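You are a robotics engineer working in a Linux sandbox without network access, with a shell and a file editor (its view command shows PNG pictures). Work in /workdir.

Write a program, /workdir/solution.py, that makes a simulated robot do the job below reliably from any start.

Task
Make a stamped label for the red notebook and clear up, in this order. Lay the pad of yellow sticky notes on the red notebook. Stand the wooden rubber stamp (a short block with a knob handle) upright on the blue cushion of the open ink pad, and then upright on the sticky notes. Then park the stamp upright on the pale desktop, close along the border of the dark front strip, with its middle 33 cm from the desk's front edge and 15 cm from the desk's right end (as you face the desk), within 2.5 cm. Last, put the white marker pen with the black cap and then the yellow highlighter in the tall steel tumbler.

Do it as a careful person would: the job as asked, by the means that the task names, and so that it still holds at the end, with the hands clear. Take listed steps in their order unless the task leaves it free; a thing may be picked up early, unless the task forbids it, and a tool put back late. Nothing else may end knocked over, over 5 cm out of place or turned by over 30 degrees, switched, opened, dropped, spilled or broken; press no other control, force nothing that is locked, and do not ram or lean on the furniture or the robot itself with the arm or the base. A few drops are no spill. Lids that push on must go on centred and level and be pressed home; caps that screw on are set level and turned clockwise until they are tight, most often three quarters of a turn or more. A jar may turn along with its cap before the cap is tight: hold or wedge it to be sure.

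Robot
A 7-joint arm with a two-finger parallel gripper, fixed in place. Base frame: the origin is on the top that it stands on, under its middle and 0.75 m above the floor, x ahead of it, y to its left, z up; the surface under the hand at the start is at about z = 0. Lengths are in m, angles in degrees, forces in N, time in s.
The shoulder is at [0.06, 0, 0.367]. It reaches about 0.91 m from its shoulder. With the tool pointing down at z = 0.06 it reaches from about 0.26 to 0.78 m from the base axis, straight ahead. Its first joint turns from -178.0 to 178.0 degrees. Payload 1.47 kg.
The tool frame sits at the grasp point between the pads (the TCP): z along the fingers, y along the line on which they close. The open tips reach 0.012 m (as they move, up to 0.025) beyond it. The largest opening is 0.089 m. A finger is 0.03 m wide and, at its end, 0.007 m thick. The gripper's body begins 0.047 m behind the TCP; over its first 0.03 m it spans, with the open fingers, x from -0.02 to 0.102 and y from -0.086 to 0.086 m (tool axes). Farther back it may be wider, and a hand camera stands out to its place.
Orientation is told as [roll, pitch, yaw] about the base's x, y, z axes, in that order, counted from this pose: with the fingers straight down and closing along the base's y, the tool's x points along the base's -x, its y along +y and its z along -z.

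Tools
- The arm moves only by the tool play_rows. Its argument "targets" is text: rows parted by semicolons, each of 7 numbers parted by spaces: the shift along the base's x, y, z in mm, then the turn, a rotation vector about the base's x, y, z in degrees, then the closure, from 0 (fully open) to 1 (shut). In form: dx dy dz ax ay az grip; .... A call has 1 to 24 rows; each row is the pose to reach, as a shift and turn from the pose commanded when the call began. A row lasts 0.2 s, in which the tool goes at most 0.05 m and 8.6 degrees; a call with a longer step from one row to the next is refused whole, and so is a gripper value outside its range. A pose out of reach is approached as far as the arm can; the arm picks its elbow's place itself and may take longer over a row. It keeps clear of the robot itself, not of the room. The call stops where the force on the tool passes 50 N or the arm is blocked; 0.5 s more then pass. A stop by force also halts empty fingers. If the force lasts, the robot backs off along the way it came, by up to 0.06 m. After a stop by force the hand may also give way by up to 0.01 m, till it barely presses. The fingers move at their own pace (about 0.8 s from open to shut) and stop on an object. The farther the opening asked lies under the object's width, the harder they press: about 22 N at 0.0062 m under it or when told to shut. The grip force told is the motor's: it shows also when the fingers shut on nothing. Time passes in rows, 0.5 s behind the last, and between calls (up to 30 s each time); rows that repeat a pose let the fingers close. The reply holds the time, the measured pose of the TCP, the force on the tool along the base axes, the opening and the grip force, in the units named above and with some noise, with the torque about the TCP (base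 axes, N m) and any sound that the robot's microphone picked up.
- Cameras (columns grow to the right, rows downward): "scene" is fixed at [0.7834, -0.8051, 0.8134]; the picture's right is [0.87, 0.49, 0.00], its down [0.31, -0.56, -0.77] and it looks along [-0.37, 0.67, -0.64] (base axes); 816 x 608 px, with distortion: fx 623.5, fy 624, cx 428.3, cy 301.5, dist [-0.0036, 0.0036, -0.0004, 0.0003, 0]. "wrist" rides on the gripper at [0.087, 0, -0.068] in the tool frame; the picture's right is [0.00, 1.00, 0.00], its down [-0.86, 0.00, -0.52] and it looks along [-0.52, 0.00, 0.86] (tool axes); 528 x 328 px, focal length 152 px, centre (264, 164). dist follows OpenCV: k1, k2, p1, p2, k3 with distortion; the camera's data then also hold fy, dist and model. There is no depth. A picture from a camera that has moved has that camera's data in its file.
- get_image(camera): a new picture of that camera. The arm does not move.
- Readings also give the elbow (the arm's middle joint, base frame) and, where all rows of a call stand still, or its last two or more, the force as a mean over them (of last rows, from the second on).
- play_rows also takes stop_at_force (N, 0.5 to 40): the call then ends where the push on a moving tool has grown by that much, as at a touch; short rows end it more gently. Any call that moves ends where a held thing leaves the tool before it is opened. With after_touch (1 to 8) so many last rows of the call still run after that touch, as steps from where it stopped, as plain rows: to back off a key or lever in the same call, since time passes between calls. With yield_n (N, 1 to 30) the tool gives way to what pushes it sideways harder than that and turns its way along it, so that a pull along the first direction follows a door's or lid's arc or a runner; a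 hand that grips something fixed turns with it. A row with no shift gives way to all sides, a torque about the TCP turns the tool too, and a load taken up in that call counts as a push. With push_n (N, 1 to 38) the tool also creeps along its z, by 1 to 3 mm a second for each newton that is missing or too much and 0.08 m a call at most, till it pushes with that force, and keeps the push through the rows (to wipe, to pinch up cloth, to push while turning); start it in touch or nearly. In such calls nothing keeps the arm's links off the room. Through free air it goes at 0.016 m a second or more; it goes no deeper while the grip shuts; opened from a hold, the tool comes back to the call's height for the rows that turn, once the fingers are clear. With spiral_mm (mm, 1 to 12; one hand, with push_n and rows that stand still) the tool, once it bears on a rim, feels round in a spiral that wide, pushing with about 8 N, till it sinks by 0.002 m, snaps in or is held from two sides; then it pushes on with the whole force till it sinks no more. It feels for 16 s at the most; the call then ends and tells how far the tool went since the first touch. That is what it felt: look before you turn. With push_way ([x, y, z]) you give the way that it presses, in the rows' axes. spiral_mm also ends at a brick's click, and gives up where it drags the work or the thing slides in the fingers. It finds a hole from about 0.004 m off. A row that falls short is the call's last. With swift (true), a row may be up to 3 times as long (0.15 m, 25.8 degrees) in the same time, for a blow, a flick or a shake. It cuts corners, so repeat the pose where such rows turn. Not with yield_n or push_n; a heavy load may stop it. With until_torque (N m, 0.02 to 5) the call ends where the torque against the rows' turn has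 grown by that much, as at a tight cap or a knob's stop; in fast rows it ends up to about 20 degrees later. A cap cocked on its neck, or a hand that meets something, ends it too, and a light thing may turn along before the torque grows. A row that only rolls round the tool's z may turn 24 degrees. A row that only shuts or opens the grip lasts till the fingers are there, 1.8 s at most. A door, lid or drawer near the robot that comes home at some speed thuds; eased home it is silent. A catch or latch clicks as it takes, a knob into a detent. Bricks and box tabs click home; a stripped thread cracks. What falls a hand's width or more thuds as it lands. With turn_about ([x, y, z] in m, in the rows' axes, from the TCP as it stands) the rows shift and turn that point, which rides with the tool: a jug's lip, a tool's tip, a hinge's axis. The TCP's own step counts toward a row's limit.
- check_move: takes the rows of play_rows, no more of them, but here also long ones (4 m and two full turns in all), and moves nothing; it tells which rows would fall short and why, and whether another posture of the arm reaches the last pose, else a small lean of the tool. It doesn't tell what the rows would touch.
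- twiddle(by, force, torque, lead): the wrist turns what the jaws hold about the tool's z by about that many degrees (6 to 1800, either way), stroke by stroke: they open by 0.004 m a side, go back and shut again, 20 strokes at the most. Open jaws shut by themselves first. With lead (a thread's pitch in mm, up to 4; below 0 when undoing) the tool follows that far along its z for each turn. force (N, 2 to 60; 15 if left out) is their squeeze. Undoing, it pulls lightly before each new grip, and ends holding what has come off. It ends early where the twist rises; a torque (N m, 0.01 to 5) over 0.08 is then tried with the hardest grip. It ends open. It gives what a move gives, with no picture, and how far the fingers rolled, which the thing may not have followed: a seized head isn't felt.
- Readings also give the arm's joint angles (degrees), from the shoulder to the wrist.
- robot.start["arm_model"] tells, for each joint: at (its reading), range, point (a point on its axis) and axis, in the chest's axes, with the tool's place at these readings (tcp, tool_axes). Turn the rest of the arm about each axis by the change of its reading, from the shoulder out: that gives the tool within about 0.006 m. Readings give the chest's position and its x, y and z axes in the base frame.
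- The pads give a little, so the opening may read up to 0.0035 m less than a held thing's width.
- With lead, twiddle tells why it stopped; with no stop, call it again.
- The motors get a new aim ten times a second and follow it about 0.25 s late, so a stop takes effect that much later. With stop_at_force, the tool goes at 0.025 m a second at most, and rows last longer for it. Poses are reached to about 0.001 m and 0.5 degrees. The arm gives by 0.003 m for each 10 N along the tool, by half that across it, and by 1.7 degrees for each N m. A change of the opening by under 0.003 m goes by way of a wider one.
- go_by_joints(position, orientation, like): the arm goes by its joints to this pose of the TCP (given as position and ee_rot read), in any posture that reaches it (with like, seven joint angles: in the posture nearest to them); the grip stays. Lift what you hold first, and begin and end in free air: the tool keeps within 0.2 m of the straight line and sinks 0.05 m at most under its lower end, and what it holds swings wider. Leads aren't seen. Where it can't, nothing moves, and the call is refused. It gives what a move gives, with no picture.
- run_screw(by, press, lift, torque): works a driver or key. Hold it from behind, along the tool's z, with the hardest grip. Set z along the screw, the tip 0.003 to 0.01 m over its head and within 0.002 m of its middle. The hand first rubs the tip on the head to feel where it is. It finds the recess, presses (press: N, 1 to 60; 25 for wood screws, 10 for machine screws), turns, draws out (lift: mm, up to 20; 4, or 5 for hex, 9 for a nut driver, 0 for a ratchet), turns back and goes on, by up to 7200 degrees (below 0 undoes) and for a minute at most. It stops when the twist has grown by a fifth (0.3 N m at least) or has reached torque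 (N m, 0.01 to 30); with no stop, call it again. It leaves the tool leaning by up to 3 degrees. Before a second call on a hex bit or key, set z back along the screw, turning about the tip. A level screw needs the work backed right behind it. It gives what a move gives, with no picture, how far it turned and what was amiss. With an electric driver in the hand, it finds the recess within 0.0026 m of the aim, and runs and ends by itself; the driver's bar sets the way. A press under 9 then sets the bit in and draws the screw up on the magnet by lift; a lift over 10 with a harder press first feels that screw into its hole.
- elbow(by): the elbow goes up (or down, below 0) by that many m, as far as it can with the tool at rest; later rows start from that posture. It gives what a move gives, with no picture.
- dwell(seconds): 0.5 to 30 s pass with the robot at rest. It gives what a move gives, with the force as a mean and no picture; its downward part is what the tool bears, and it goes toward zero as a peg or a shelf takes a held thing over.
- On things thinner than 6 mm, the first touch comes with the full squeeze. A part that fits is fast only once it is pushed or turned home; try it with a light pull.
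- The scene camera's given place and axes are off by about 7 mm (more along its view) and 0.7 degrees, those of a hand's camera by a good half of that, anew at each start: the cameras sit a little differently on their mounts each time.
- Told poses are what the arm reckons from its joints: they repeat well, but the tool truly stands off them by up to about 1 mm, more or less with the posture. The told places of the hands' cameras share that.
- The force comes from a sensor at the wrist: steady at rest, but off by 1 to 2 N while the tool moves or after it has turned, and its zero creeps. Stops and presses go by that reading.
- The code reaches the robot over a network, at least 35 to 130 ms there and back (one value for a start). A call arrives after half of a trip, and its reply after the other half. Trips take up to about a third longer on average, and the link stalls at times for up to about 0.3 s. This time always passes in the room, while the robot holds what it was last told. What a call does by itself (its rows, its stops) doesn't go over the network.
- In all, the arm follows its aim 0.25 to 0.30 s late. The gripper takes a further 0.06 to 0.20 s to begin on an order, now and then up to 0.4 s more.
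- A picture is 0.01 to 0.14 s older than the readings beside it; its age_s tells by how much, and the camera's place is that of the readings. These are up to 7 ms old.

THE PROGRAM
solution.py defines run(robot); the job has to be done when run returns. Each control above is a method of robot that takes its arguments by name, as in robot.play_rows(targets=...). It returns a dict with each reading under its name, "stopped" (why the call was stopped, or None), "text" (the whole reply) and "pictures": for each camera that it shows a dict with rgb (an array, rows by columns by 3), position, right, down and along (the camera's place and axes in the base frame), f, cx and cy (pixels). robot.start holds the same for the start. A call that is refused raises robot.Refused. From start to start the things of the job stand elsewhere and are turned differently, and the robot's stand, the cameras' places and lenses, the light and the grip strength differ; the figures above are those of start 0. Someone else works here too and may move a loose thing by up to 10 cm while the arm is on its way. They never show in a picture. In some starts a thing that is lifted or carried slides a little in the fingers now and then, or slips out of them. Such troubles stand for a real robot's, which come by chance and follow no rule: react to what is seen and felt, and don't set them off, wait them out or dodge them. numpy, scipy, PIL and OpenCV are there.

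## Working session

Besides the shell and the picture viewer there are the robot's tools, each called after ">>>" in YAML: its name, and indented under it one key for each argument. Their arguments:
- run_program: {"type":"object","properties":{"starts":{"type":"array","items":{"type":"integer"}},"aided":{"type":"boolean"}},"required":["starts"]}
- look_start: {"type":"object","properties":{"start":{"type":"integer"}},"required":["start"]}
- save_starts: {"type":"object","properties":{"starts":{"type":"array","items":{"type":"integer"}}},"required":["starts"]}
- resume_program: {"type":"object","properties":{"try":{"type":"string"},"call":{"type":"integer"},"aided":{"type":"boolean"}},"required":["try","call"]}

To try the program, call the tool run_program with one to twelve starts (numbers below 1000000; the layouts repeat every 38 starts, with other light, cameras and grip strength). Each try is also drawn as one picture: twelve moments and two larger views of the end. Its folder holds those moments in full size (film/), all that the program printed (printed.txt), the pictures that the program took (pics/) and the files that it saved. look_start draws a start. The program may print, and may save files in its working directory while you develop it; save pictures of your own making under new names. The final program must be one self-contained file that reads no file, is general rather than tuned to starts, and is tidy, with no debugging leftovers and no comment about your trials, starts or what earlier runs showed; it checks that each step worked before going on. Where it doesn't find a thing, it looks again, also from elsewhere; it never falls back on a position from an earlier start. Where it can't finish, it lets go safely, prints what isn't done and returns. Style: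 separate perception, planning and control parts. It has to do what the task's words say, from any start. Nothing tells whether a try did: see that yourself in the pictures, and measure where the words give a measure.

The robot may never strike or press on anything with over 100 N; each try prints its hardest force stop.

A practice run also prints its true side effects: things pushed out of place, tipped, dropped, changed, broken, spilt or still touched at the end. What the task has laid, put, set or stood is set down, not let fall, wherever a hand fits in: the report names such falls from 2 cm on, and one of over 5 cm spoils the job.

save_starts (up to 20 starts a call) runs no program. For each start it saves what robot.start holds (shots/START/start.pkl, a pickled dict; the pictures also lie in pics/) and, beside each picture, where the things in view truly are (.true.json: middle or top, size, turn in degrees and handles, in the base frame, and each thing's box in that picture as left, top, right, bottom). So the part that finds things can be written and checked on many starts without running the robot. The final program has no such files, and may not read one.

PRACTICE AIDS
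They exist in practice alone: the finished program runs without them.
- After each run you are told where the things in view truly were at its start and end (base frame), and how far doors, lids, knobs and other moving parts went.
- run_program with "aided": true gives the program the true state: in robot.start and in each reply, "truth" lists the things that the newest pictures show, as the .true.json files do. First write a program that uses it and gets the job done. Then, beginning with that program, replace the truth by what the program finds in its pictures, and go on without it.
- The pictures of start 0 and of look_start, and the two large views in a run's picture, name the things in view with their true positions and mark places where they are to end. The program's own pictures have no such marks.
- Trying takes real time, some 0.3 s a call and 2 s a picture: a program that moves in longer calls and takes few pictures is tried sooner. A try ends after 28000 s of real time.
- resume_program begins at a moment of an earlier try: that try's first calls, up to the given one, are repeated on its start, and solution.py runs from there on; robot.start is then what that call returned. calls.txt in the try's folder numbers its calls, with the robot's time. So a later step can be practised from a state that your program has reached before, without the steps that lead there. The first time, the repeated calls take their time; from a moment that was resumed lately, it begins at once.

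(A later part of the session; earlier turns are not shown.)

```bash
cd /workdir; cat src/b_world.py
```

```text
STANDING = np.array([0.03, 0.03, 0.0003, 0.003, 0.003, 0.4])
FALLEN = np.array([0.03, 0.03, 0.006, 0.1, 0.1, 0.4])
GRIPPED = np.array([0.002, 0.0005, 0.002, 0.01, 0.03, 0.01])
SLIDING = np.array([0.004, 0.0005, 0.004, 0.02, 0.3, 0.02])
NUDGED = np.array([0.008, 0.008, 0.001, 0.003, 0.003, 0.15])
RELEASED = np.array([0.002, 0.002, 0.001, 0.003, 0.003, 0.04])
MOUTH_GRID = 0.9 * TUMBLER_BORE * np.dstack([*np.mgrid[-1:1:45j, -1:1:45j], np.zeros((45, 45))])


class PoseFilter:
    """Kalman filter over the poses of things and the cameras' offsets from their told poses.

    The errors are small shifts and turns: a free thing's in the base's axes about its origin,
    a camera's in its told frame, and the held thing's, whose pose is kept relative to the tool,
    in the tool's axes about the point where the pads touch it.
    """

    MOUNT_SPREADS = {"wrist": (0.005, 0.008), "scene": (0.009, 0.014)}
    MODEL_ERROR = np.array([0.0006, 0.0006, 0.0006, 0.005, 0.005, 0.008])
    SURPRISE = 30.0

    def __init__(self):
        names = [*self.MOUNT_SPREADS, *SIZE]
        self.slots = {name: slice(6 * k, 6 * k + 6) for k, name in enumerate(names)}
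        self.poses = {camera: np.eye(4) for camera in self.MOUNT_SPREADS}
        self.held = self.contact = None
        self.covariance = np.zeros((6 * len(names), 6 * len(names)))
        self.doubt_all()

    def place(self, name, tool):
        return tool @ self.poses[name] if name == self.held else self.poses[name].copy()

    def hinge(self, name, place, tool):
        return tool @ pose(self.contact) if name == self.held else pose(place[:3, 3])

    def spread(self, name):
        return np.sqrt(np.diag(self.covariance)[self.slots[name]])

    def restart(self, name, start, spread):
        """Forgets what was known of a pose."""
        slot = self.slots[name]
        self.poses[name] = start.copy()
        self.covariance[slot] = self.covariance[:, slot] = 0
        self.covariance[slot, slot] = np.diag(spread ** 2)

    def doubt_all(self):
        """Goes back to the cameras' told poses, and keeps the things' poses as first guesses only."""
        for name, matrix in self.poses.items():
            if name in SIZE:
                self.restart(name, matrix, np.hypot(STANDING, 0.08 * (np.arange(6) < 2)))
            else:
                self.restart(name, np.eye(4), np.repeat(self.MOUNT_SPREADS[name], 3))

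    def loosen(self, name, spread):
        self.covariance[self.slots[name], self.slots[name]] += np.diag(spread ** 2)

    def update(self, name, sighting):
        """Takes in a sighting, unless it is too far from what is known; tells whether it did."""
        view = sighting.view
        place = self.place(name, view.tool)
        own = sighting.slopes(place, self.hinge(name, place, view.tool))
        slopes = np.zeros((len(own), len(self.covariance)))
        slopes[:, self.slots[name]] = own
        slopes[:, self.slots[view.source]] = -sighting.slopes(place, view.told)
        misses, free = sighting.misses(place), np.hstack([own, sighting.bias_slopes])
        roots = np.sqrt(sighting.weights + 1e-3)
        regular = free @ np.linalg.lstsq(free * roots[:, None], misses * roots, rcond=1e-5)[0]
        shared = np.column_stack([own * self.MODEL_ERROR, sighting.bias_slopes * (HALO_SPREAD, 0.5, 0.5),
                                  np.full(len(own), 0.5)])
        covariance = (slopes @ self.covariance @ slopes.T + shared @ shared.T
                      + np.diag((1 + (misses - regular) ** 2) / roots ** 2))
        if regular @ np.linalg.solve(covariance, regular) > self.SURPRISE:
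            return False
        gain = np.linalg.solve(covariance, slopes @ self.covariance).T
        change = gain @ misses
        self.covariance -= gain @ covariance @ gain.T
        for name, matrix in self.poses.items():
            pivot = self.hinge(name, matrix, np.eye(4))[:3, 3] if name in SIZE else np.zeros(3)
            self.poses[name] = nudged(matrix, change[self.slots[name]], pivot)
        return True


def disc(radius, spacing):
    """Points of a level grid within a radius of the origin."""
    steps = np.arange(-radius, radius, spacing)
    points = np.dstack([*np.meshgrid(steps, steps), np.zeros((len(steps),) * 2)]).reshape(-1, 3)
    return points[np.linalg.norm(points, axis=1) < radius]


def nearest_twin(name, place, other):
    """Of the poses in which a symmetric thing looks as at a place, the one most like another."""
    twins = [place @ turn(Z, angle) for angle in deg(np.arange(0, 360, SYMMETRY.get(name, 360)))]
    return min(twins, key=lambda twin: np.linalg.norm(twin - other))


def resting_poses(name):
    """The ways in which a thing may lie on a level top at the origin, in steps of its turn."""
    width = SIZE[name][1]
    rests = [(pose(width / 2 * Z) if name in PENS else pose(), SYMMETRY.get(name, 360))]
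    if name == STAMP:
        rests += [(pose((0, KNOB_HEIGHT, KNOB_RADIUS)) @ turn(X, deg(90)), 360),
                  (pose((0.061, 0, 0.035)) @ turn(Y, deg(-108)), 360)]
    return [[turn(Z, angle) @ rest for angle in deg(np.arange(0, period, 10))] for rest, period in rests]


def sloped(rest, slope):
    """A lying stamp's pose with its knob dipped by a slope, as it lies across the edge of a flat thing."""
    middle = SIZE[STAMP][2] / 2 * Z
    return rest @ pose(middle) @ turn(X, slope) @ pose(-middle)


def jammed_holds(lying, squared, contact):
    """Poses in the hand, from squared to as it lay, in which a pen that is gripped askew may end up."""
    skew, axis = np.clip(np.arcsin(lying[1, 0]), deg(-15), deg(15)), unit(np.cross(squared[:3, 0], Y))
    parts = np.linspace(0, 1, 4) if abs(skew) > deg(8) else []
    return [nudged(squared, np.append(np.zeros(3), part * skew * axis), contact) for part in parts]


def resting_way(name, place):
    """The resting pose that a thing would settle into from a pose, apart from its turn."""
    rests = [way[0] @ turn(Z, angle) for way in resting_poses(name) for angle in (0, np.pi)]
    return max(rests, key=lambda rest: rest[2, :3] @ place[2, :3])


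class World:
    """What is known of the desk and the things on it."""

    ORDER = (NOTEBOOK, NOTES, CUSHION, HIGHLIGHTER, STAMP, TUMBLER, MARKER)
    LEAST_QUALITY, SURE_QUALITY = 0.45, 0.6

    def __init__(self, arm):
        self.arm, self.filter = arm, PoseFilter()
        self.desk, self.pale = None, {}
        self.stowed, self.handled = set(), set()
        self.false_places = {name: [] for name in SIZE}
        self.taking_tool = self.taken_from = self.dropped = None
        self.other_holds = []

    @property
    def held(self):
        return self.filter.held

    @property
    def in_hand(self):
        return self.filter.poses.get(self.held)

    def places(self):
        """Poses of the things that are known to be on the desk."""
        return {name: place.copy() for name, place in self.filter.poses.items()
                if name in SIZE and name != self.held and name not in self.stowed}

    def view(self, source, picture, joints, tool, opening):
        frames = self.arm.frames(joints)
        spheres = [carried(frame, link) for frame, link in zip(frames, LINK_SPHERES)]
        view = View(source, picture, self.filter, tool, np.vstack(spheres + [carried(tool, hand_spheres(opening))]))
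        if source in self.pale:
            view.maps = cue_maps(view.rgb / self.pale[source])
        return view

    def _known(self):
        return [name for name in self.ORDER if name in self.filter.poses and name not in self.stowed]

    def _bases(self, name):
        """The flat things on which a thing may lie."""
        return [base for base in (NOTEBOOK, CUSHION, NOTES)
                if name in HELD_WIDTH and base != name and base in self.places()]

    def _top(self, base, points, grown=0.0):
        """Height of a flat thing's top under some points; 0 beside it."""
        place = self.filter.poses[base]
        tops = [(0, np.divide(SIZE[base][:2], 2), SIZE[base][2])]
        if base == CUSHION:
            tops = [(0, CASE_HALF, SIZE[base][2]), (LID_OFFSET, CASE_HALF, LID_FLOOR)]
        local = apply(np.linalg.inv(place), points)[..., :2]
        return np.max([(np.abs(local - (0, offset)) < np.add(half, grown)).all(-1) * (place[2, 3] + height)
                       for offset, half, height in tops], 0)

    def _ground(self, name, points, grown=0.0):
        """Height of what a thing would lie on at some points."""
        return np.max([np.zeros(len(points))] + [self._top(base, points, grown) for base in self._bases(name)], 0)

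    def beneath(self, name):
        """The flat things on which a thing lies, wholly or in part."""
        places = self.places()
        if name not in places:
            return []
        points = carried(places[name], thing_spheres(name))[:, :3]
        return [base for base in self._bases(name) if (self._top(base, points) > 0).any()]

    def levelled(self, name, place):
        """A pose set level on what lies beneath it."""
        rest = resting_way(name, place)
        axis, height = 0 if rest[2, 2] > 0.5 else 2, self._ground(name, place[None, :3, 3])[0] + rest[2, 3]
        yaw = bearing(place[:3, axis]) - bearing(rest[:3, axis])
        return level_pose(*place[:2, 3], height, yaw) @ pose(axes=rest[:3, :3])

    def _looseness(self, name, place):
        """How far a thing found at a place may be from lying or standing level."""
        if name == self.held:
            return SLIDING
        if name not in self.handled:
            return STANDING
        spheres = carried(place, thing_spheres(name))
        points = spheres[:, :3]
        pens = [carried(lying, thing_spheres(pen)) for pen, lying in self.places().items() if name != pen in PENS]
        if (place[2, 3] > SIZE[TUMBLER][2] or self.desk.local(points)[:, 1].max() > Desk.FREE_DEPTH
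                or any(mutual_gap(spheres, pen) < 0 for pen in pens)):
            return FALLEN
        low, high = self._ground(name, points).min(), self._ground(name, points, 0.005).max()
        return STANDING if high - low < 0.002 and abs(low - LID_FLOOR) > 0.002 else FALLEN

    def _fit(self, views, name, place):
        tool, height_doubt = views[0].tool, max(self.filter.spread(view.source)[2] for view in views)
        spread = np.hypot(self._looseness(name, place), height_doubt * (np.arange(6) == 2))
        others = [(other, self.filter.place(other, tool)) for other in self._known() if other != name]
        return fit(views, name, place, self.filter.hinge(name, place, tool), spread, others)

    def _guesses(self, view, name, around):
        """Poses that may suit a view: in the hand, around a pose, or anywhere on the desk."""
        if name == self.held:
            slides = np.array(list(itertools.product(np.arange(-0.018, 0.019, 0.006), [0], (-0.006, 0, 0.006, 0.012))))
            contact = self.filter.contact
            rests = [view.tool @ nudged(hold, np.append(np.zeros(3), angle * Y), contact)
                     for hold in [self.in_hand] + self.other_holds for angle in deg(np.arange(-90, 91, 3))]
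            return sweep(view, name, rests, np.zeros((1, 3))) + sweep(view, name, rests, slides @ view.tool[:3, :3].T)
        centre, reach = self.arm.shoulder, 1.0
        if around is not None:
            centre, reach = around[:3, 3], 0.35 if name == self.dropped else 0.13
        shifts = disc(reach, 0.012 if name == NOTEBOOK else 0.006) + centre * (1, 1, 0)
        along, depth, _ = self.desk.local(shifts).T
        shifts = shifts[(self.desk.inset(shifts) > -0.02) & (along > -0.05) & (depth < Desk.FREE_DEPTH + 0.1)]
        if name in self.handled:
            shifts[:, 2] = self._ground(name, shifts)
        ways, regions = resting_poses(name)[:None if name in self.handled else 1], [shifts]
        if name == HIGHLIGHTER and NOTES in self.places():
            on_yellow = self._top(NOTES, shifts, 0.012) > 0
            regions = [shifts[~on_yellow], shifts[on_yellow]]
        searches = list(itertools.product(ways, regions))
        if name == STAMP and (name == self.dropped or (around is not None and around[2, 2] < 0.5)):
            near_step = self._ground(name, shifts, 0.05) > self._ground(name, shifts, -0.025)
            searches += [([sloped(rest, slope) for rest in ways[1]], shifts[near_step]) for slope in deg([-14, 16])]
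        return [place for rests, region in searches if len(region)
                for place in sweep(view, name, rests, region, on_desk=True)]

    def _appeal(self, match):
        """A match's merit, less charges for a pen among the clutter and for a held thing's slide and upward swing."""
        if not match.sightings:
            return match.merit
        if match.name != self.held:
            return match.merit - 0.1 * (match.name in PENS and self.desk.local(match.place[:3, 3])[1] > Desk.FREE_DEPTH)
        in_hand, contact = np.linalg.inv(match.sightings[0].view.tool) @ match.place, self.filter.contact
        slide = np.linalg.norm(apply(in_hand @ np.linalg.inv(self.in_hand), contact[None]) - contact)
        rise = (self.taking_tool @ in_hand - self.taken_from)[2, 3]
        return match.merit - 6 * slide - 10 * max(rise - 0.005, 0)

    def _search(self, views, name, around=None):
        """The match that suits some views best."""
        matches = [self._fit([view], name, place) for view in views for place in self._guesses(view, name, around)]
        matches = [match for match in matches
                   if all(pose_gap(match.place, place)[0] > 0.04 for place in self.false_places[name])]
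        if len(views) > 1:
            matches = [self._fit(views, name, match.place) for match in sorted(matches, key=self._appeal)[-5:]]
        return max(matches, key=self._appeal, default=Match(name, around, []))

    def _confirm(self, matches):
        """Takes in those of some one-view matches that are clear and suit what is known; tells if the best did."""
        taken = [self.filter.update(match.name, *match.sightings)
                 for match in sorted(matches, key=lambda match: -match.merit) if match.quality > self.LEAST_QUALITY]
        return bool(taken) and taken[0]

    def _adopt(self, views, name, place):
        """Starts a thing's pose anew."""
        looseness = self._looseness(name, place)
        start = np.linalg.inv(views[0].tool) @ place if name == self.held else place
        self.filter.restart(name, self.levelled(name, start) if looseness is STANDING else start, looseness)
        self._confirm([self._fit([view], name, place) for view in views])

    def _follow(self, views, name, sought):
        """Updates a thing's pose, looking round it if it isn't just where it was; tells whether it was seen."""
        place = self.filter.place(name, views[0].tool)
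        matches = [self._fit([view], name, place) for view in views]
        usual = Match(name, place, [sighting for match in matches for sighting in match.sightings])
        if sought or (usual.quality < self.LEAST_QUALITY and usual.worth > 0.5):
            rival = self._search(views, name, place)
            tipped = name == STAMP and len(views) == 1 and abs(rival.place[2, 2] - place[2, 2]) > 0.5
            lead = 0.04 if sought and name != self.held and not tipped else 0.15
            leads = rival.quality > usual.quality + lead and (rival.worth > 0.75 * usual.worth or usual.quality < 0.3)
            if (rival.quality > self.SURE_QUALITY and (leads or self._appeal(rival) > max(usual.merit, 0) + lead + 0.03)
                    and self._appeal(rival) > (0.3 if name == TUMBLER else 0.1 if sought else 0.15)):
                place = nearest_twin(name, rival.place, place)
                if not self._confirm([self._fit([view], name, place) for view in views]):
                    self._adopt(views, name, place)
                return True
        if self._confirm(matches):
            return True
        if sought and usual.quality > self.SURE_QUALITY and usual.worth > 0.3:
            self.filter.loosen(name, SLIDING if name == self.held else NUDGED)
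            return self._confirm(matches)
        return False

    def _calibrate(self, matches):
        """Works out the cameras' offsets and the things' poses anew from some one-view matches."""
        self.filter.doubt_all()
        self._confirm(matches)

    def survey(self, views):
        """Finds the things that aren't known yet, and the cameras' offsets, in views of the whole desk."""
        for source in self.filter.MOUNT_SPREADS:
            self.pale[source] = self.desk.pale([view for view in views if view.source == source])
        for view in views:
            view.maps = cue_maps(view.rgb / self.pale[view.source])
        matches = []
        for name in self.ORDER:
            if name in self.filter.poses or self.locate(views, name):
                matches += [self._search([view], name, self.filter.poses[name]) for view in views]
                self._calibrate(matches)
        self._calibrate([self._fit([view], name, self.filter.poses[name]) for view in views for name in self._known()])

    def locate(self, views, name):
        """Looks for a thing all over the desk; tells whether it was found."""
        match = self._search(views, name)
        is_found = self._appeal(match) > max(0.15, 0.2 * match.worth * (name in PENS and name in self.handled))
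        if is_found:
            self._adopt(views, name, match.place)
        return is_found

    def forget(self, name):
        """Drops a pose that may be an illusion; searches pass over it until the false places are cleared."""
        self.false_places[name].append(self.filter.poses.pop(name))

    def observe(self, views, sought=()):
        """Takes in views made at one pose of the arm; returns the names of the things seen in them."""
        for name in self._known():
            self.filter.loosen(name, 0.15 * (GRIPPED if name == self.held else RELEASED))
        return {name for name in self._known() if self._follow(views, name, name in sought or name == self.held)}

    def take(self, name, tool, width):
        """The fingers have closed on a thing."""
        place = self.filter.poses[name]
        in_hand, contact = gripped(name, place, tool, width)
        self.other_holds = jammed_holds(np.linalg.inv(tool) @ place, in_hand, contact) if name in PENS else []
        self.filter.held, self.filter.contact = name, contact
        self.taking_tool, self.taken_from = tool, tool @ in_hand
        self.filter.restart(name, in_hand, GRIPPED)
        self.handled.add(name)
        self.false_places[name].clear()

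    def release(self, tool, dropped=False):
        """The held thing has been set down level, or it has dropped and may have gone far."""
        name, place = self.held, tool @ self.in_hand
        self.filter.held, self.dropped = None, name if dropped else None
        self.filter.restart(name, self.levelled(name, place), RELEASED)

    def lies_on_rim(self, view, name):
        """Tells whether a pen is seen lying across the tumbler's rim, and notes its pose if so."""
        rim = self.filter.poses[TUMBLER][:3, 3] + SIZE[TUMBLER][2] * Z
        places = sweep(view, name, resting_poses(name)[0], rim + disc(SIZE[TUMBLER][0] / 2, 0.004))
        matches = [self._fit([view], name, place) for place in places]
        match = max(matches, key=self._appeal, default=Match(name, rim, []))
        if match.merit > 0.2:
            self._adopt([view], name, match.place)
        return match.merit > 0.2

    def tumbler_inside(self, view):
        """A map of the log colours seen in the tumbler's mouth."""
        pixels = view.project(self.filter.poses[TUMBLER][:3, 3] + SIZE[TUMBLER][2] * Z + MOUTH_GRID).astype(np.float32)
        return np.log(cv2.remap(cv2.GaussianBlur(view.rgb, (0, 0), 0.8), pixels, None, cv2.INTER_LINEAR) + 15)


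def inside_change(before, after):
    """How much the middle of the tumbler's mouth has changed, beyond exposure, small shifts and grain."""
    def excess(one, other):
        low, high = ndimage.minimum_filter(other, (5, 5, 1)), ndimage.maximum_filter(other, (5, 5, 1))
        return np.maximum(one - high, low - one).max(-1)

    middle = np.linalg.norm(MOUTH_GRID, axis=-1) < 0.7 * TUMBLER_BORE
    after = after - np.median((after - before)[middle])
    return np.maximum(np.maximum(excess(after, before), excess(before, after))[middle] - 0.12, 0).mean()
```

```bash
cd /workdir; cat src/e_job.py
```

```text
# =============================================================================
# The job
# =============================================================================

class Worker:
    """Moves, looks and handles things, checking each of its actions."""

    TRIES = 6
    TOUCH = 3.0
    BOTH = ("wrist", "scene")
    # Azimuth from the desk's long axis, reach, height, tilt and roll of the tool for looking over the desk.
    OVERVIEWS = [(deg(azimuth), reach, height, deg(tilt), deg(roll)) for azimuth, reach, height, tilt, roll in (
        (7, 0.42, 0.30, 15, -50), (-43, 0.42, 0.30, 15, 0), (-10, 0.68, 0.24, 25, 0),
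        (-22, 0.66, 0.22, 30, 0), (10, 0.6, 0.22, 20, 0), (0, 0.3, 0.22, -10, 0),
        (-40, 0.26, 0.22, -10, 0), (-80, 0.3, 0.22, 0, 0), (-20, 0.46, 0.22, 10, 0))]
    FIRST_OVERVIEWS = 3

    def __init__(self, robot):
        self.arm = Arm(robot.start)
        self.control = Controller(robot, self.arm)
        self.world = World(self.arm)
        self.planner = TransferPlanner(self.arm, self.world)
        self.first_views = [self.view(camera, picture) for camera, picture in robot.start["pictures"].items()]

    # Moving

    @property
    def load(self):
        return Load(self.control.opening, self.world.held, self.world.in_hand)

    def check_hold(self):
        name = self.world.held
        if name and self.control.opening < 0.5 * HELD_WIDTH[name]:
            self.world.release(self.control.tool, dropped=True)
            self.control.set_opening(OPEN_WIDTH[name])
            raise Trouble(f"the {name} slipped out of the fingers")

    def expect(self, arrived):
        self.check_hold()
        if not arrived:
            raise Trouble(f"a move ended early ({self.control.readings['stopped'] or 'short of its aim'})")

    def go(self, joints):
        """Goes to a posture if there is a free way to it; tells whether there is."""
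        route = self.planner.route(self.control.joints, joints, self.load, self.planner.obstacles())
        for posture in route or ():
            self.expect(self.control.follow(posture))
        return bool(route)

    def go_to_any(self, postures):
        return any(self.go(joints) for joints in postures[:3])

    def withdraw(self):
        """Draws the hand back from whatever it is close to."""
        control, prisms = self.control, self.planner.obstacles()
        if (self.planner.gaps(control.joints, self.load, prisms) < Planner.TRAVEL_GAPS).any():
            shifts = self.planner.lifts(control.tool) if self.world.held else self.planner.retreats(control.tool)
            way = self.planner.way_out(control.joints, shifts, self.load, prisms)
            if way:
                control.slide(shifted(control.aim, way[0]), touch=4 * self.TOUCH)

    # Looking

    def view(self, camera, picture=None):
        control, picture = self.control, picture or self.control.picture(camera)
        return self.world.view(camera, picture, control.joints, control.tool, control.opening)

    def look(self, *sought, cameras=BOTH):
        """Takes pictures and updates what is known; returns the names of the things seen."""
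        return self.world.observe([self.view(camera) for camera in cameras], sought)

    def glance(self, name):
        """Looks for a thing with the wrist camera; returns the view if the thing is seen in it."""
        view = self.view("wrist")
        return view if name in self.world.observe([view], [name]) else None

    def tour(self, overviews, along=None):
        """Visits places for looking over the desk and yields the views from each."""
        along = yaw_of(self.world.desk.frame) if along is None else along
        for azimuth, *rest in overviews:
            if self.go_to_any(self.planner.overview(along + azimuth, *rest, self.load)):
                yield [self.view(camera) for camera in self.BOTH]

    def find_desk(self):
        """Finds the strip's border roughly and confirms it from over the desk; returns the views made so far."""
        world, views = self.world, self.first_views
        glances = self.tour([(azimuth, 0.4, 0.4, deg(15), 0) for azimuth in deg([0, -50, 50])], along=0)
        for more in itertools.chain([[]], glances):
            views += more
            guess = Desk.find(views)
            if guess:
                break
        for _ in range(3):
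            if not guess:
                break
            world.desk = guess
            for more in self.tour(self.OVERVIEWS[:self.FIRST_OVERVIEWS]):
                views += more
            guess = Desk.find(views)
            if guess and pose_gap(guess.frame, world.desk.frame)[1] < deg(15):
                world.desk = guess
                return views
        raise Trouble("can't make out the desk's dark strip")

    def survey(self):
        """Finds the desk's edges and all the things."""
        self.control.set_opening(0.01)
        world, views = self.world, self.find_desk()
        for more in itertools.chain([[]], self.tour(self.OVERVIEWS[self.FIRST_OVERVIEWS:])):
            views += more
            world.survey(views)
            is_measured = world.desk.measure([view for view in views if view.source == "wrist"])
            if is_measured and len(world.places()) == len(SIZE):
                return

    def look_down_at(self, name, height):
        """Looks at a thing from above, following it if it lies elsewhere; returns the wrist's view if it is seen."""
        for _ in range(3):
            place = self.world.places()[name]
            if not self.go_to_any(self.planner.lookouts(place[:3, 3] + SIZE[name][2] * Z, self.load, height)):
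                break
            view = self.glance(name)
            if not view:
                self.look(name, cameras=["scene"])
            elif name == STAMP and self.has_moved(name, place, 0.012, deg(40)):
                self.look(name)
            if not self.has_moved(name, place, 0.012 if name == TUMBLER else 0.04, np.pi):
                return view
        return None

    def look_near(self, name):
        """Looks for a thing around where it was; returns a view of it from above if it is seen."""
        return name in self.world.places() and (self.look_down_at(name, 0.2) or self.look_down_at(name, 0.32))

    def find(self, name):
        """Looks for a thing around where it was, then all over the desk; returns a view of it from above."""
        view = self.look_near(name)
        for views in () if view else self.tour(self.OVERVIEWS):
            view = self.world.locate(views, name) and self.look_down_at(name, 0.2)
            if view:
                break
        if not view:
            self.world.false_places[name].clear()
            raise Trouble(f"can't find the {name}")
        return view

    def has_moved(self, name, before, distance, angle):
        shift, spin = pose_gap(before, self.world.places()[name])
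        return shift > distance or (spin > angle and name != TUMBLER)

    # Handling

    def pull(self, name, station):
        """Draws a thing along with the fingertips on its top, unless it proves to lie elsewhere."""
        control, planned = self.control, self.world.places()[name]
        self.glance(name)
        if not self.has_moved(name, planned, 0.008, np.pi):
            self.expect(control.slide(station.tool @ pose(-0.012 * Z)))
            control.slide(station.tool @ pose(0.003 * Z), step=0.0015, touch=self.TOUCH)
            control.wipe((station.exit - station.tool)[:3, 3], 2 * self.TOUCH)
            self.expect(control.slide(shifted(control.aim, 0.04 * Z)))

    def rake(self, pen, goal):
        """Draws a far thing nearer with the side of a pen, and lays the pen aside."""
        control = self.control
        self.find(pen)
        self.take(pen, goal)
        station = self.bring(goal)
        stroke = self.planner.stroke(station, self.load, goal)
        self.world.handled.add(goal.base)
        self.expect(control.slide(station.tool, touch=2 * self.TOUCH))
        control.slide(shifted(station.tool, stroke), step=0.004, touch=2 * self.TOUCH)
        for shift in (0.005 * Z - 0.015 * unit(stroke), 0.04 * Z):
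            self.expect(control.slide(shifted(control.aim, shift)))
        self.look(goal.base)
        self.put_back()

    def draw_nearer(self, name):
        """Draws a thing into easier reach, with the fingertips or else with a pen."""
        self.control.set_opening(0)
        for station in itertools.islice(self.planner.pulls(name), 3):
            if self.go(station.entry_joints):
                return self.pull(name, station)
        for pen, goal in self.planner.rakes(name):
            return self.rake(pen, goal)
        self.world.forget(name)
        raise Trouble(f"can't reach the {name}")

    def picks(self, name, goal, shunned):
        """Stations for taking a thing, with their costs: first those that suit its goal, then those for a new grip."""
        def is_new(transfer):
            gaps = [pose_gap(transfer[0].tool, tool) for tool in shunned]
            return all(shift > 0.006 or angle > deg(8) for shift, angle in gaps)

        asides = [] if name == NOTES else self.planner.asides(name, self.world.places()[name])
        for target in [goal] + asides:
            for pick, _, cost in itertools.islice(filter(is_new, self.planner.transfers(name, target)), 8):
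                yield pick, cost

    def approach(self, name, goal, shunned):
        """Brings the open hand near a thing; returns the station for taking it, or None if it needs another try."""
        planned = self.world.places()[name]
        for pick, cost in self.picks(name, goal, shunned):
            if name == NOTES and cost > 4 and any(self.planner.pulls(name)):
                break
            self.control.set_opening(pick.entry_opening)
            if self.go(pick.entry_joints):
                if not self.glance(name) or self.has_moved(name, planned, 0.012, deg(10)):
                    self.find(name)
                    if self.has_moved(name, planned, 0.012, deg(10)) or not self.go(pick.entry_joints):
                        return None
                self.world.dropped = None
                return pick.following(planned, self.world.places()[name], turning=name != STAMP or planned[2, 2] < 0.7)
        self.draw_nearer(name)
        self.find(name)
        return None

    def grasp(self, name, pick):
        """Closes in on a thing and grips it; backs off and tells so if it doesn't sit well between the fingers."""
        control, seen = self.control, self.world.places()[name]
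        self.expect(control.slide(pick.entry))
        if control.slide(pick.tool, touch=2 * self.TOUCH):
            self.glance(name)
            if not self.has_moved(name, seen, 0.006, deg(10)):
                if control.grip(pick.exit_opening):
                    return True
                control.set_opening(pick.entry_opening)
        self.expect(control.slide(pick.entry))
        self.find(name)
        return False

    def lift(self, name, pick):
        """Lifts a gripped thing; sets it back and tells so if the fingers may have caught the ink pad too."""
        control, world, pad = self.control, self.world, self.world.places().get(CUSHION)
        fingers = carried(control.tool, finger_spheres(control.opening))
        is_close = CUSHION in world.beneath(name) and least_gap(fingers, thing_prisms(CUSHION, pad)) < 0.005
        world.take(name, control.tool, pick.exit_opening)
        self.expect(control.slide(pick.exit))
        seen = self.look(cameras=["wrist"])
        if is_close and (CUSHION not in seen or self.has_moved(CUSHION, pad, 0.015, np.pi)):
            control.slide(pick.tool, touch=self.TOUCH)
            self.let_go((pick.entry - pick.tool)[:3, 3])
            self.find(name)
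            return False
        return True

    def take(self, name, goal):
        """Takes a thing in such a way that it can be put at its goal."""
        failed = []
        for _ in range(self.TRIES):
            pick = self.approach(name, goal, failed)
            if pick and self.grasp(name, pick) and self.lift(name, pick):
                return
            failed += [pick.tool] if pick else []
        self.world.forget(name)
        raise Trouble(f"can't get hold of the {name}")

    def bring(self, goal):
        """Carries the held thing to just above its goal and lines it up by sight; returns the station there."""
        control, looked = self.control, False
        for _ in range(self.TRIES):
            for station in itertools.islice(self.planner.puts(self.load, goal, control.joints, steady=looked), 4):
                distance, angle = pose_gap(control.tool, station.entry)
                if looked and distance < 0.025 and angle < deg(16):
                    self.expect(control.slide(station.entry))
                    return station
                if self.go(station.entry_joints):
                    break
            else:
                raise Trouble(f"can't find a way to put down the {self.world.held}")
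            looked, seen = True, self.look(goal.base)
            if self.world.held not in seen:
                control.wait()
                self.check_hold()
                raise Trouble(f"can't see the {self.world.held} in the fingers")
            if goal.base and goal.base not in seen:
                planned = self.world.places()[goal.base]
                self.find(goal.base)
                looked = not self.has_moved(goal.base, planned, 0.008, np.pi) and self.go(station.entry_joints)
        raise Trouble(f"can't line up the {self.world.held}")

    def let_go(self, retreat):
        self.control.set_opening(self.load.loosened().opening)
        self.world.release(self.control.tool)
        self.expect(self.control.slide(shifted(self.control.aim, retreat)))

    def set_down(self, goal):
        """Lowers the held thing at its goal till it touches, and lets go."""
        control, station = self.control, self.bring(goal)
        early = not control.slide(shifted(station.tool, 0.012 * Z), touch=2 * self.TOUCH)
        if early or control.slide(shifted(station.tool, -0.012 * Z), step=0.0015, touch=self.TOUCH):
            self.expect(control.slide(station.entry))
            raise Trouble(f"the {self.world.held} didn't touch down at the expected height")
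        self.check_hold()
        self.let_go((station.exit - station.tool)[:3, 3])

    def can_put(self, goal):
        """Tells whether the held thing is seen to be held in a way that suits its goal."""
        return self.world.held in self.look() and any(self.planner.puts(self.load, goal, self.control.joints))

    def put_back(self):
        """Frees the hand: sets the held thing down on a free part of the desk, or else right below."""
        for goal in self.planner.asides(self.world.held, self.world.taken_from):
            try:
                return self.set_down(goal)
            except Trouble:
                if not self.world.held:
                    return
        self.control.slide(shifted(self.control.aim, -self.control.aim[2, 3] * Z), step=0.004, touch=self.TOUCH)
        self.let_go(0.06 * Z)


class Job(Worker):
    """The task's steps in their order."""

    ATTEMPTS = 10

    def __init__(self, robot):
        super().__init__(robot)
        self.first_insides = {}
        self.undone = ["the whole job"]

    def place(self, name, goal):
        """Puts a thing on its spot and sees that it is there."""
        if self.world.held != name:
            if goal.base and goal.base not in self.world.places():
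                self.find(goal.base)
            self.find(name)
            self.take(name, goal)
        self.set_down(goal)
        if not self.glance(name):
            self.find(name)
        if not goal.holds(self.world.places(), name):
            raise Trouble(f"the {name} ended up off the mark")

    def park(self, name, goal):
        """Puts a thing on its spot; takes it anew to set it straight if the first grip didn't allow that."""
        self.place(name, goal)
        if goal.skew(self.world.places(), name) > deg(25):
            self.place(name, goal)

    def tumbler_has_filled(self, pen):
        """Looks into the tumbler; tells whether its inside has changed since the first look made for a pen."""
        self.control.set_opening(OPEN_WIDTH[pen])
        view = self.find(TUMBLER)
        inside = self.world.tumbler_inside(view)
        if pen in self.world.handled and self.world.lies_on_rim(view, pen):
            return False
        return inside_change(self.first_insides.setdefault(pen, inside), inside) > 0.0035

    def insert(self, goal):
        """Lowers the held pen into the tumbler and lets go; if it doesn't go in, lifts it again to try another side."""
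        control, world, station = self.control, self.world, self.bring(goal)
        at_rim = shifted(station.tool, (goal.depth(station.tool @ world.in_hand) - 0.01) * Z)
        if control.slide(at_rim, step=0.004, touch=self.TOUCH):
            control.slide(station.tool, step=0.004, touch=self.TOUCH)
        self.check_hold()
        self.glance(world.held)
        is_stuck = control.tool[2, 3] > station.tool[2, 3] + 0.025
        if is_stuck or not goal.takes(world.places(), control.tool @ world.in_hand):
            goal.side += deg(110)
            self.expect(control.slide(station.entry))
            return False
        self.let_go((station.exit - station.tool)[:3, 3])
        return True

    def stow(self, name, goal):
        """Puts a pen into the tumbler and sees that it is there; one that has slipped may have fallen in already."""
        if self.world.held != name:
            if self.tumbler_has_filled(name) and not self.look_near(name):
                self.world.stowed.add(name)
                return
            self.find(name)
            self.take(name, goal)
        if not any(self.insert(goal) for _ in range(4)):
            raise Trouble(f"the {name} met something on its way into the tumbler")
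        if not self.tumbler_has_filled(name) and self.look_near(name):
            raise Trouble(f"the {name} isn't in the tumbler")
        self.world.stowed.add(name)

    def attempt(self, action, name, goal):
        """Tries a step several times; tells whether it worked."""
        for tries in range(self.ATTEMPTS):
            try:
                if tries:
                    self.withdraw()
                    if self.world.held and (self.world.held != name or tries % 2 == 0 or not self.can_put(goal)):
                        self.put_back()
                action(name, goal)
                return True
            except (Trouble, self.control.robot.Refused) as trouble:
                print(f"Trouble: {trouble}.")
        return False

    def steps(self):
        """Each step as its words, its action, its thing and its goal."""
        def top(base):
            return pose(SIZE[base][2] * Z)

        side = self.arm.outward(self.world.places().get(TUMBLER, pose())[:3, 3])
        return [
            ("lay the sticky notes on the notebook", self.place, NOTES,
             Spot(NOTEBOOK, top(NOTEBOOK), slack=0.015, tolerance=0.04, period=np.pi / 2)),
            ("stand the stamp on the ink pad", self.place, STAMP,
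             Spot(CUSHION, top(CUSHION), slack=0.005, tolerance=0.015, alignment=1.0)),
            ("stand the stamp on the sticky notes", self.place, STAMP,
             Spot(NOTES, top(NOTES), slack=0.005, tolerance=0.018, period=np.pi / 2)),
            ("park the stamp", self.park, STAMP,
             Spot(None, self.world.desk.parking(), slack=0.006, tolerance=0.012, alignment=2.0)),
            ("put the marker pen in the tumbler", self.stow, MARKER,
             Inside(SIZE[MARKER][0], side, lower_offset=-0.007, upper_offset=0.015)),
            ("put the highlighter in the tumbler", self.stow, HIGHLIGHTER,
             Inside(SIZE[HIGHLIGHTER][0], side + deg(130), lower_offset=0.018, upper_offset=0.017))]

    def work(self):
        """Does the steps in their order, then sees that the sticky notes and the stamp have stayed in place."""
        self.survey()
        steps = self.steps()
        self.undone = [words for words, *_ in steps]
        for words, action, name, goal in steps:
            if not self.attempt(action, name, goal):
                return
            self.undone.remove(words)
        for words, action, name, goal in (steps[0], steps[3]):
            self.undone.append(words)
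            self.find(name)
            if goal.holds(self.world.places(), name) or self.attempt(action, name, goal):
                self.undone.remove(words)

    def finish(self):
        """Leaves the hand empty and clear of the desk."""
        self.withdraw()
        if self.world.held:
            self.put_back()
        if self.world.desk:
            azimuth, *rest = self.OVERVIEWS[1]
            self.go_to_any(self.planner.overview(yaw_of(self.world.desk.frame) + azimuth, *rest, self.load))


def run(robot):
    job = Job(robot)
    for part in (job.work, job.finish):
        try:
            part()
        except (Trouble, robot.Refused) as trouble:
            print(f"Trouble: {trouble}.")
    for words in job.undone:
        print(f"Not done: {words}.")
```

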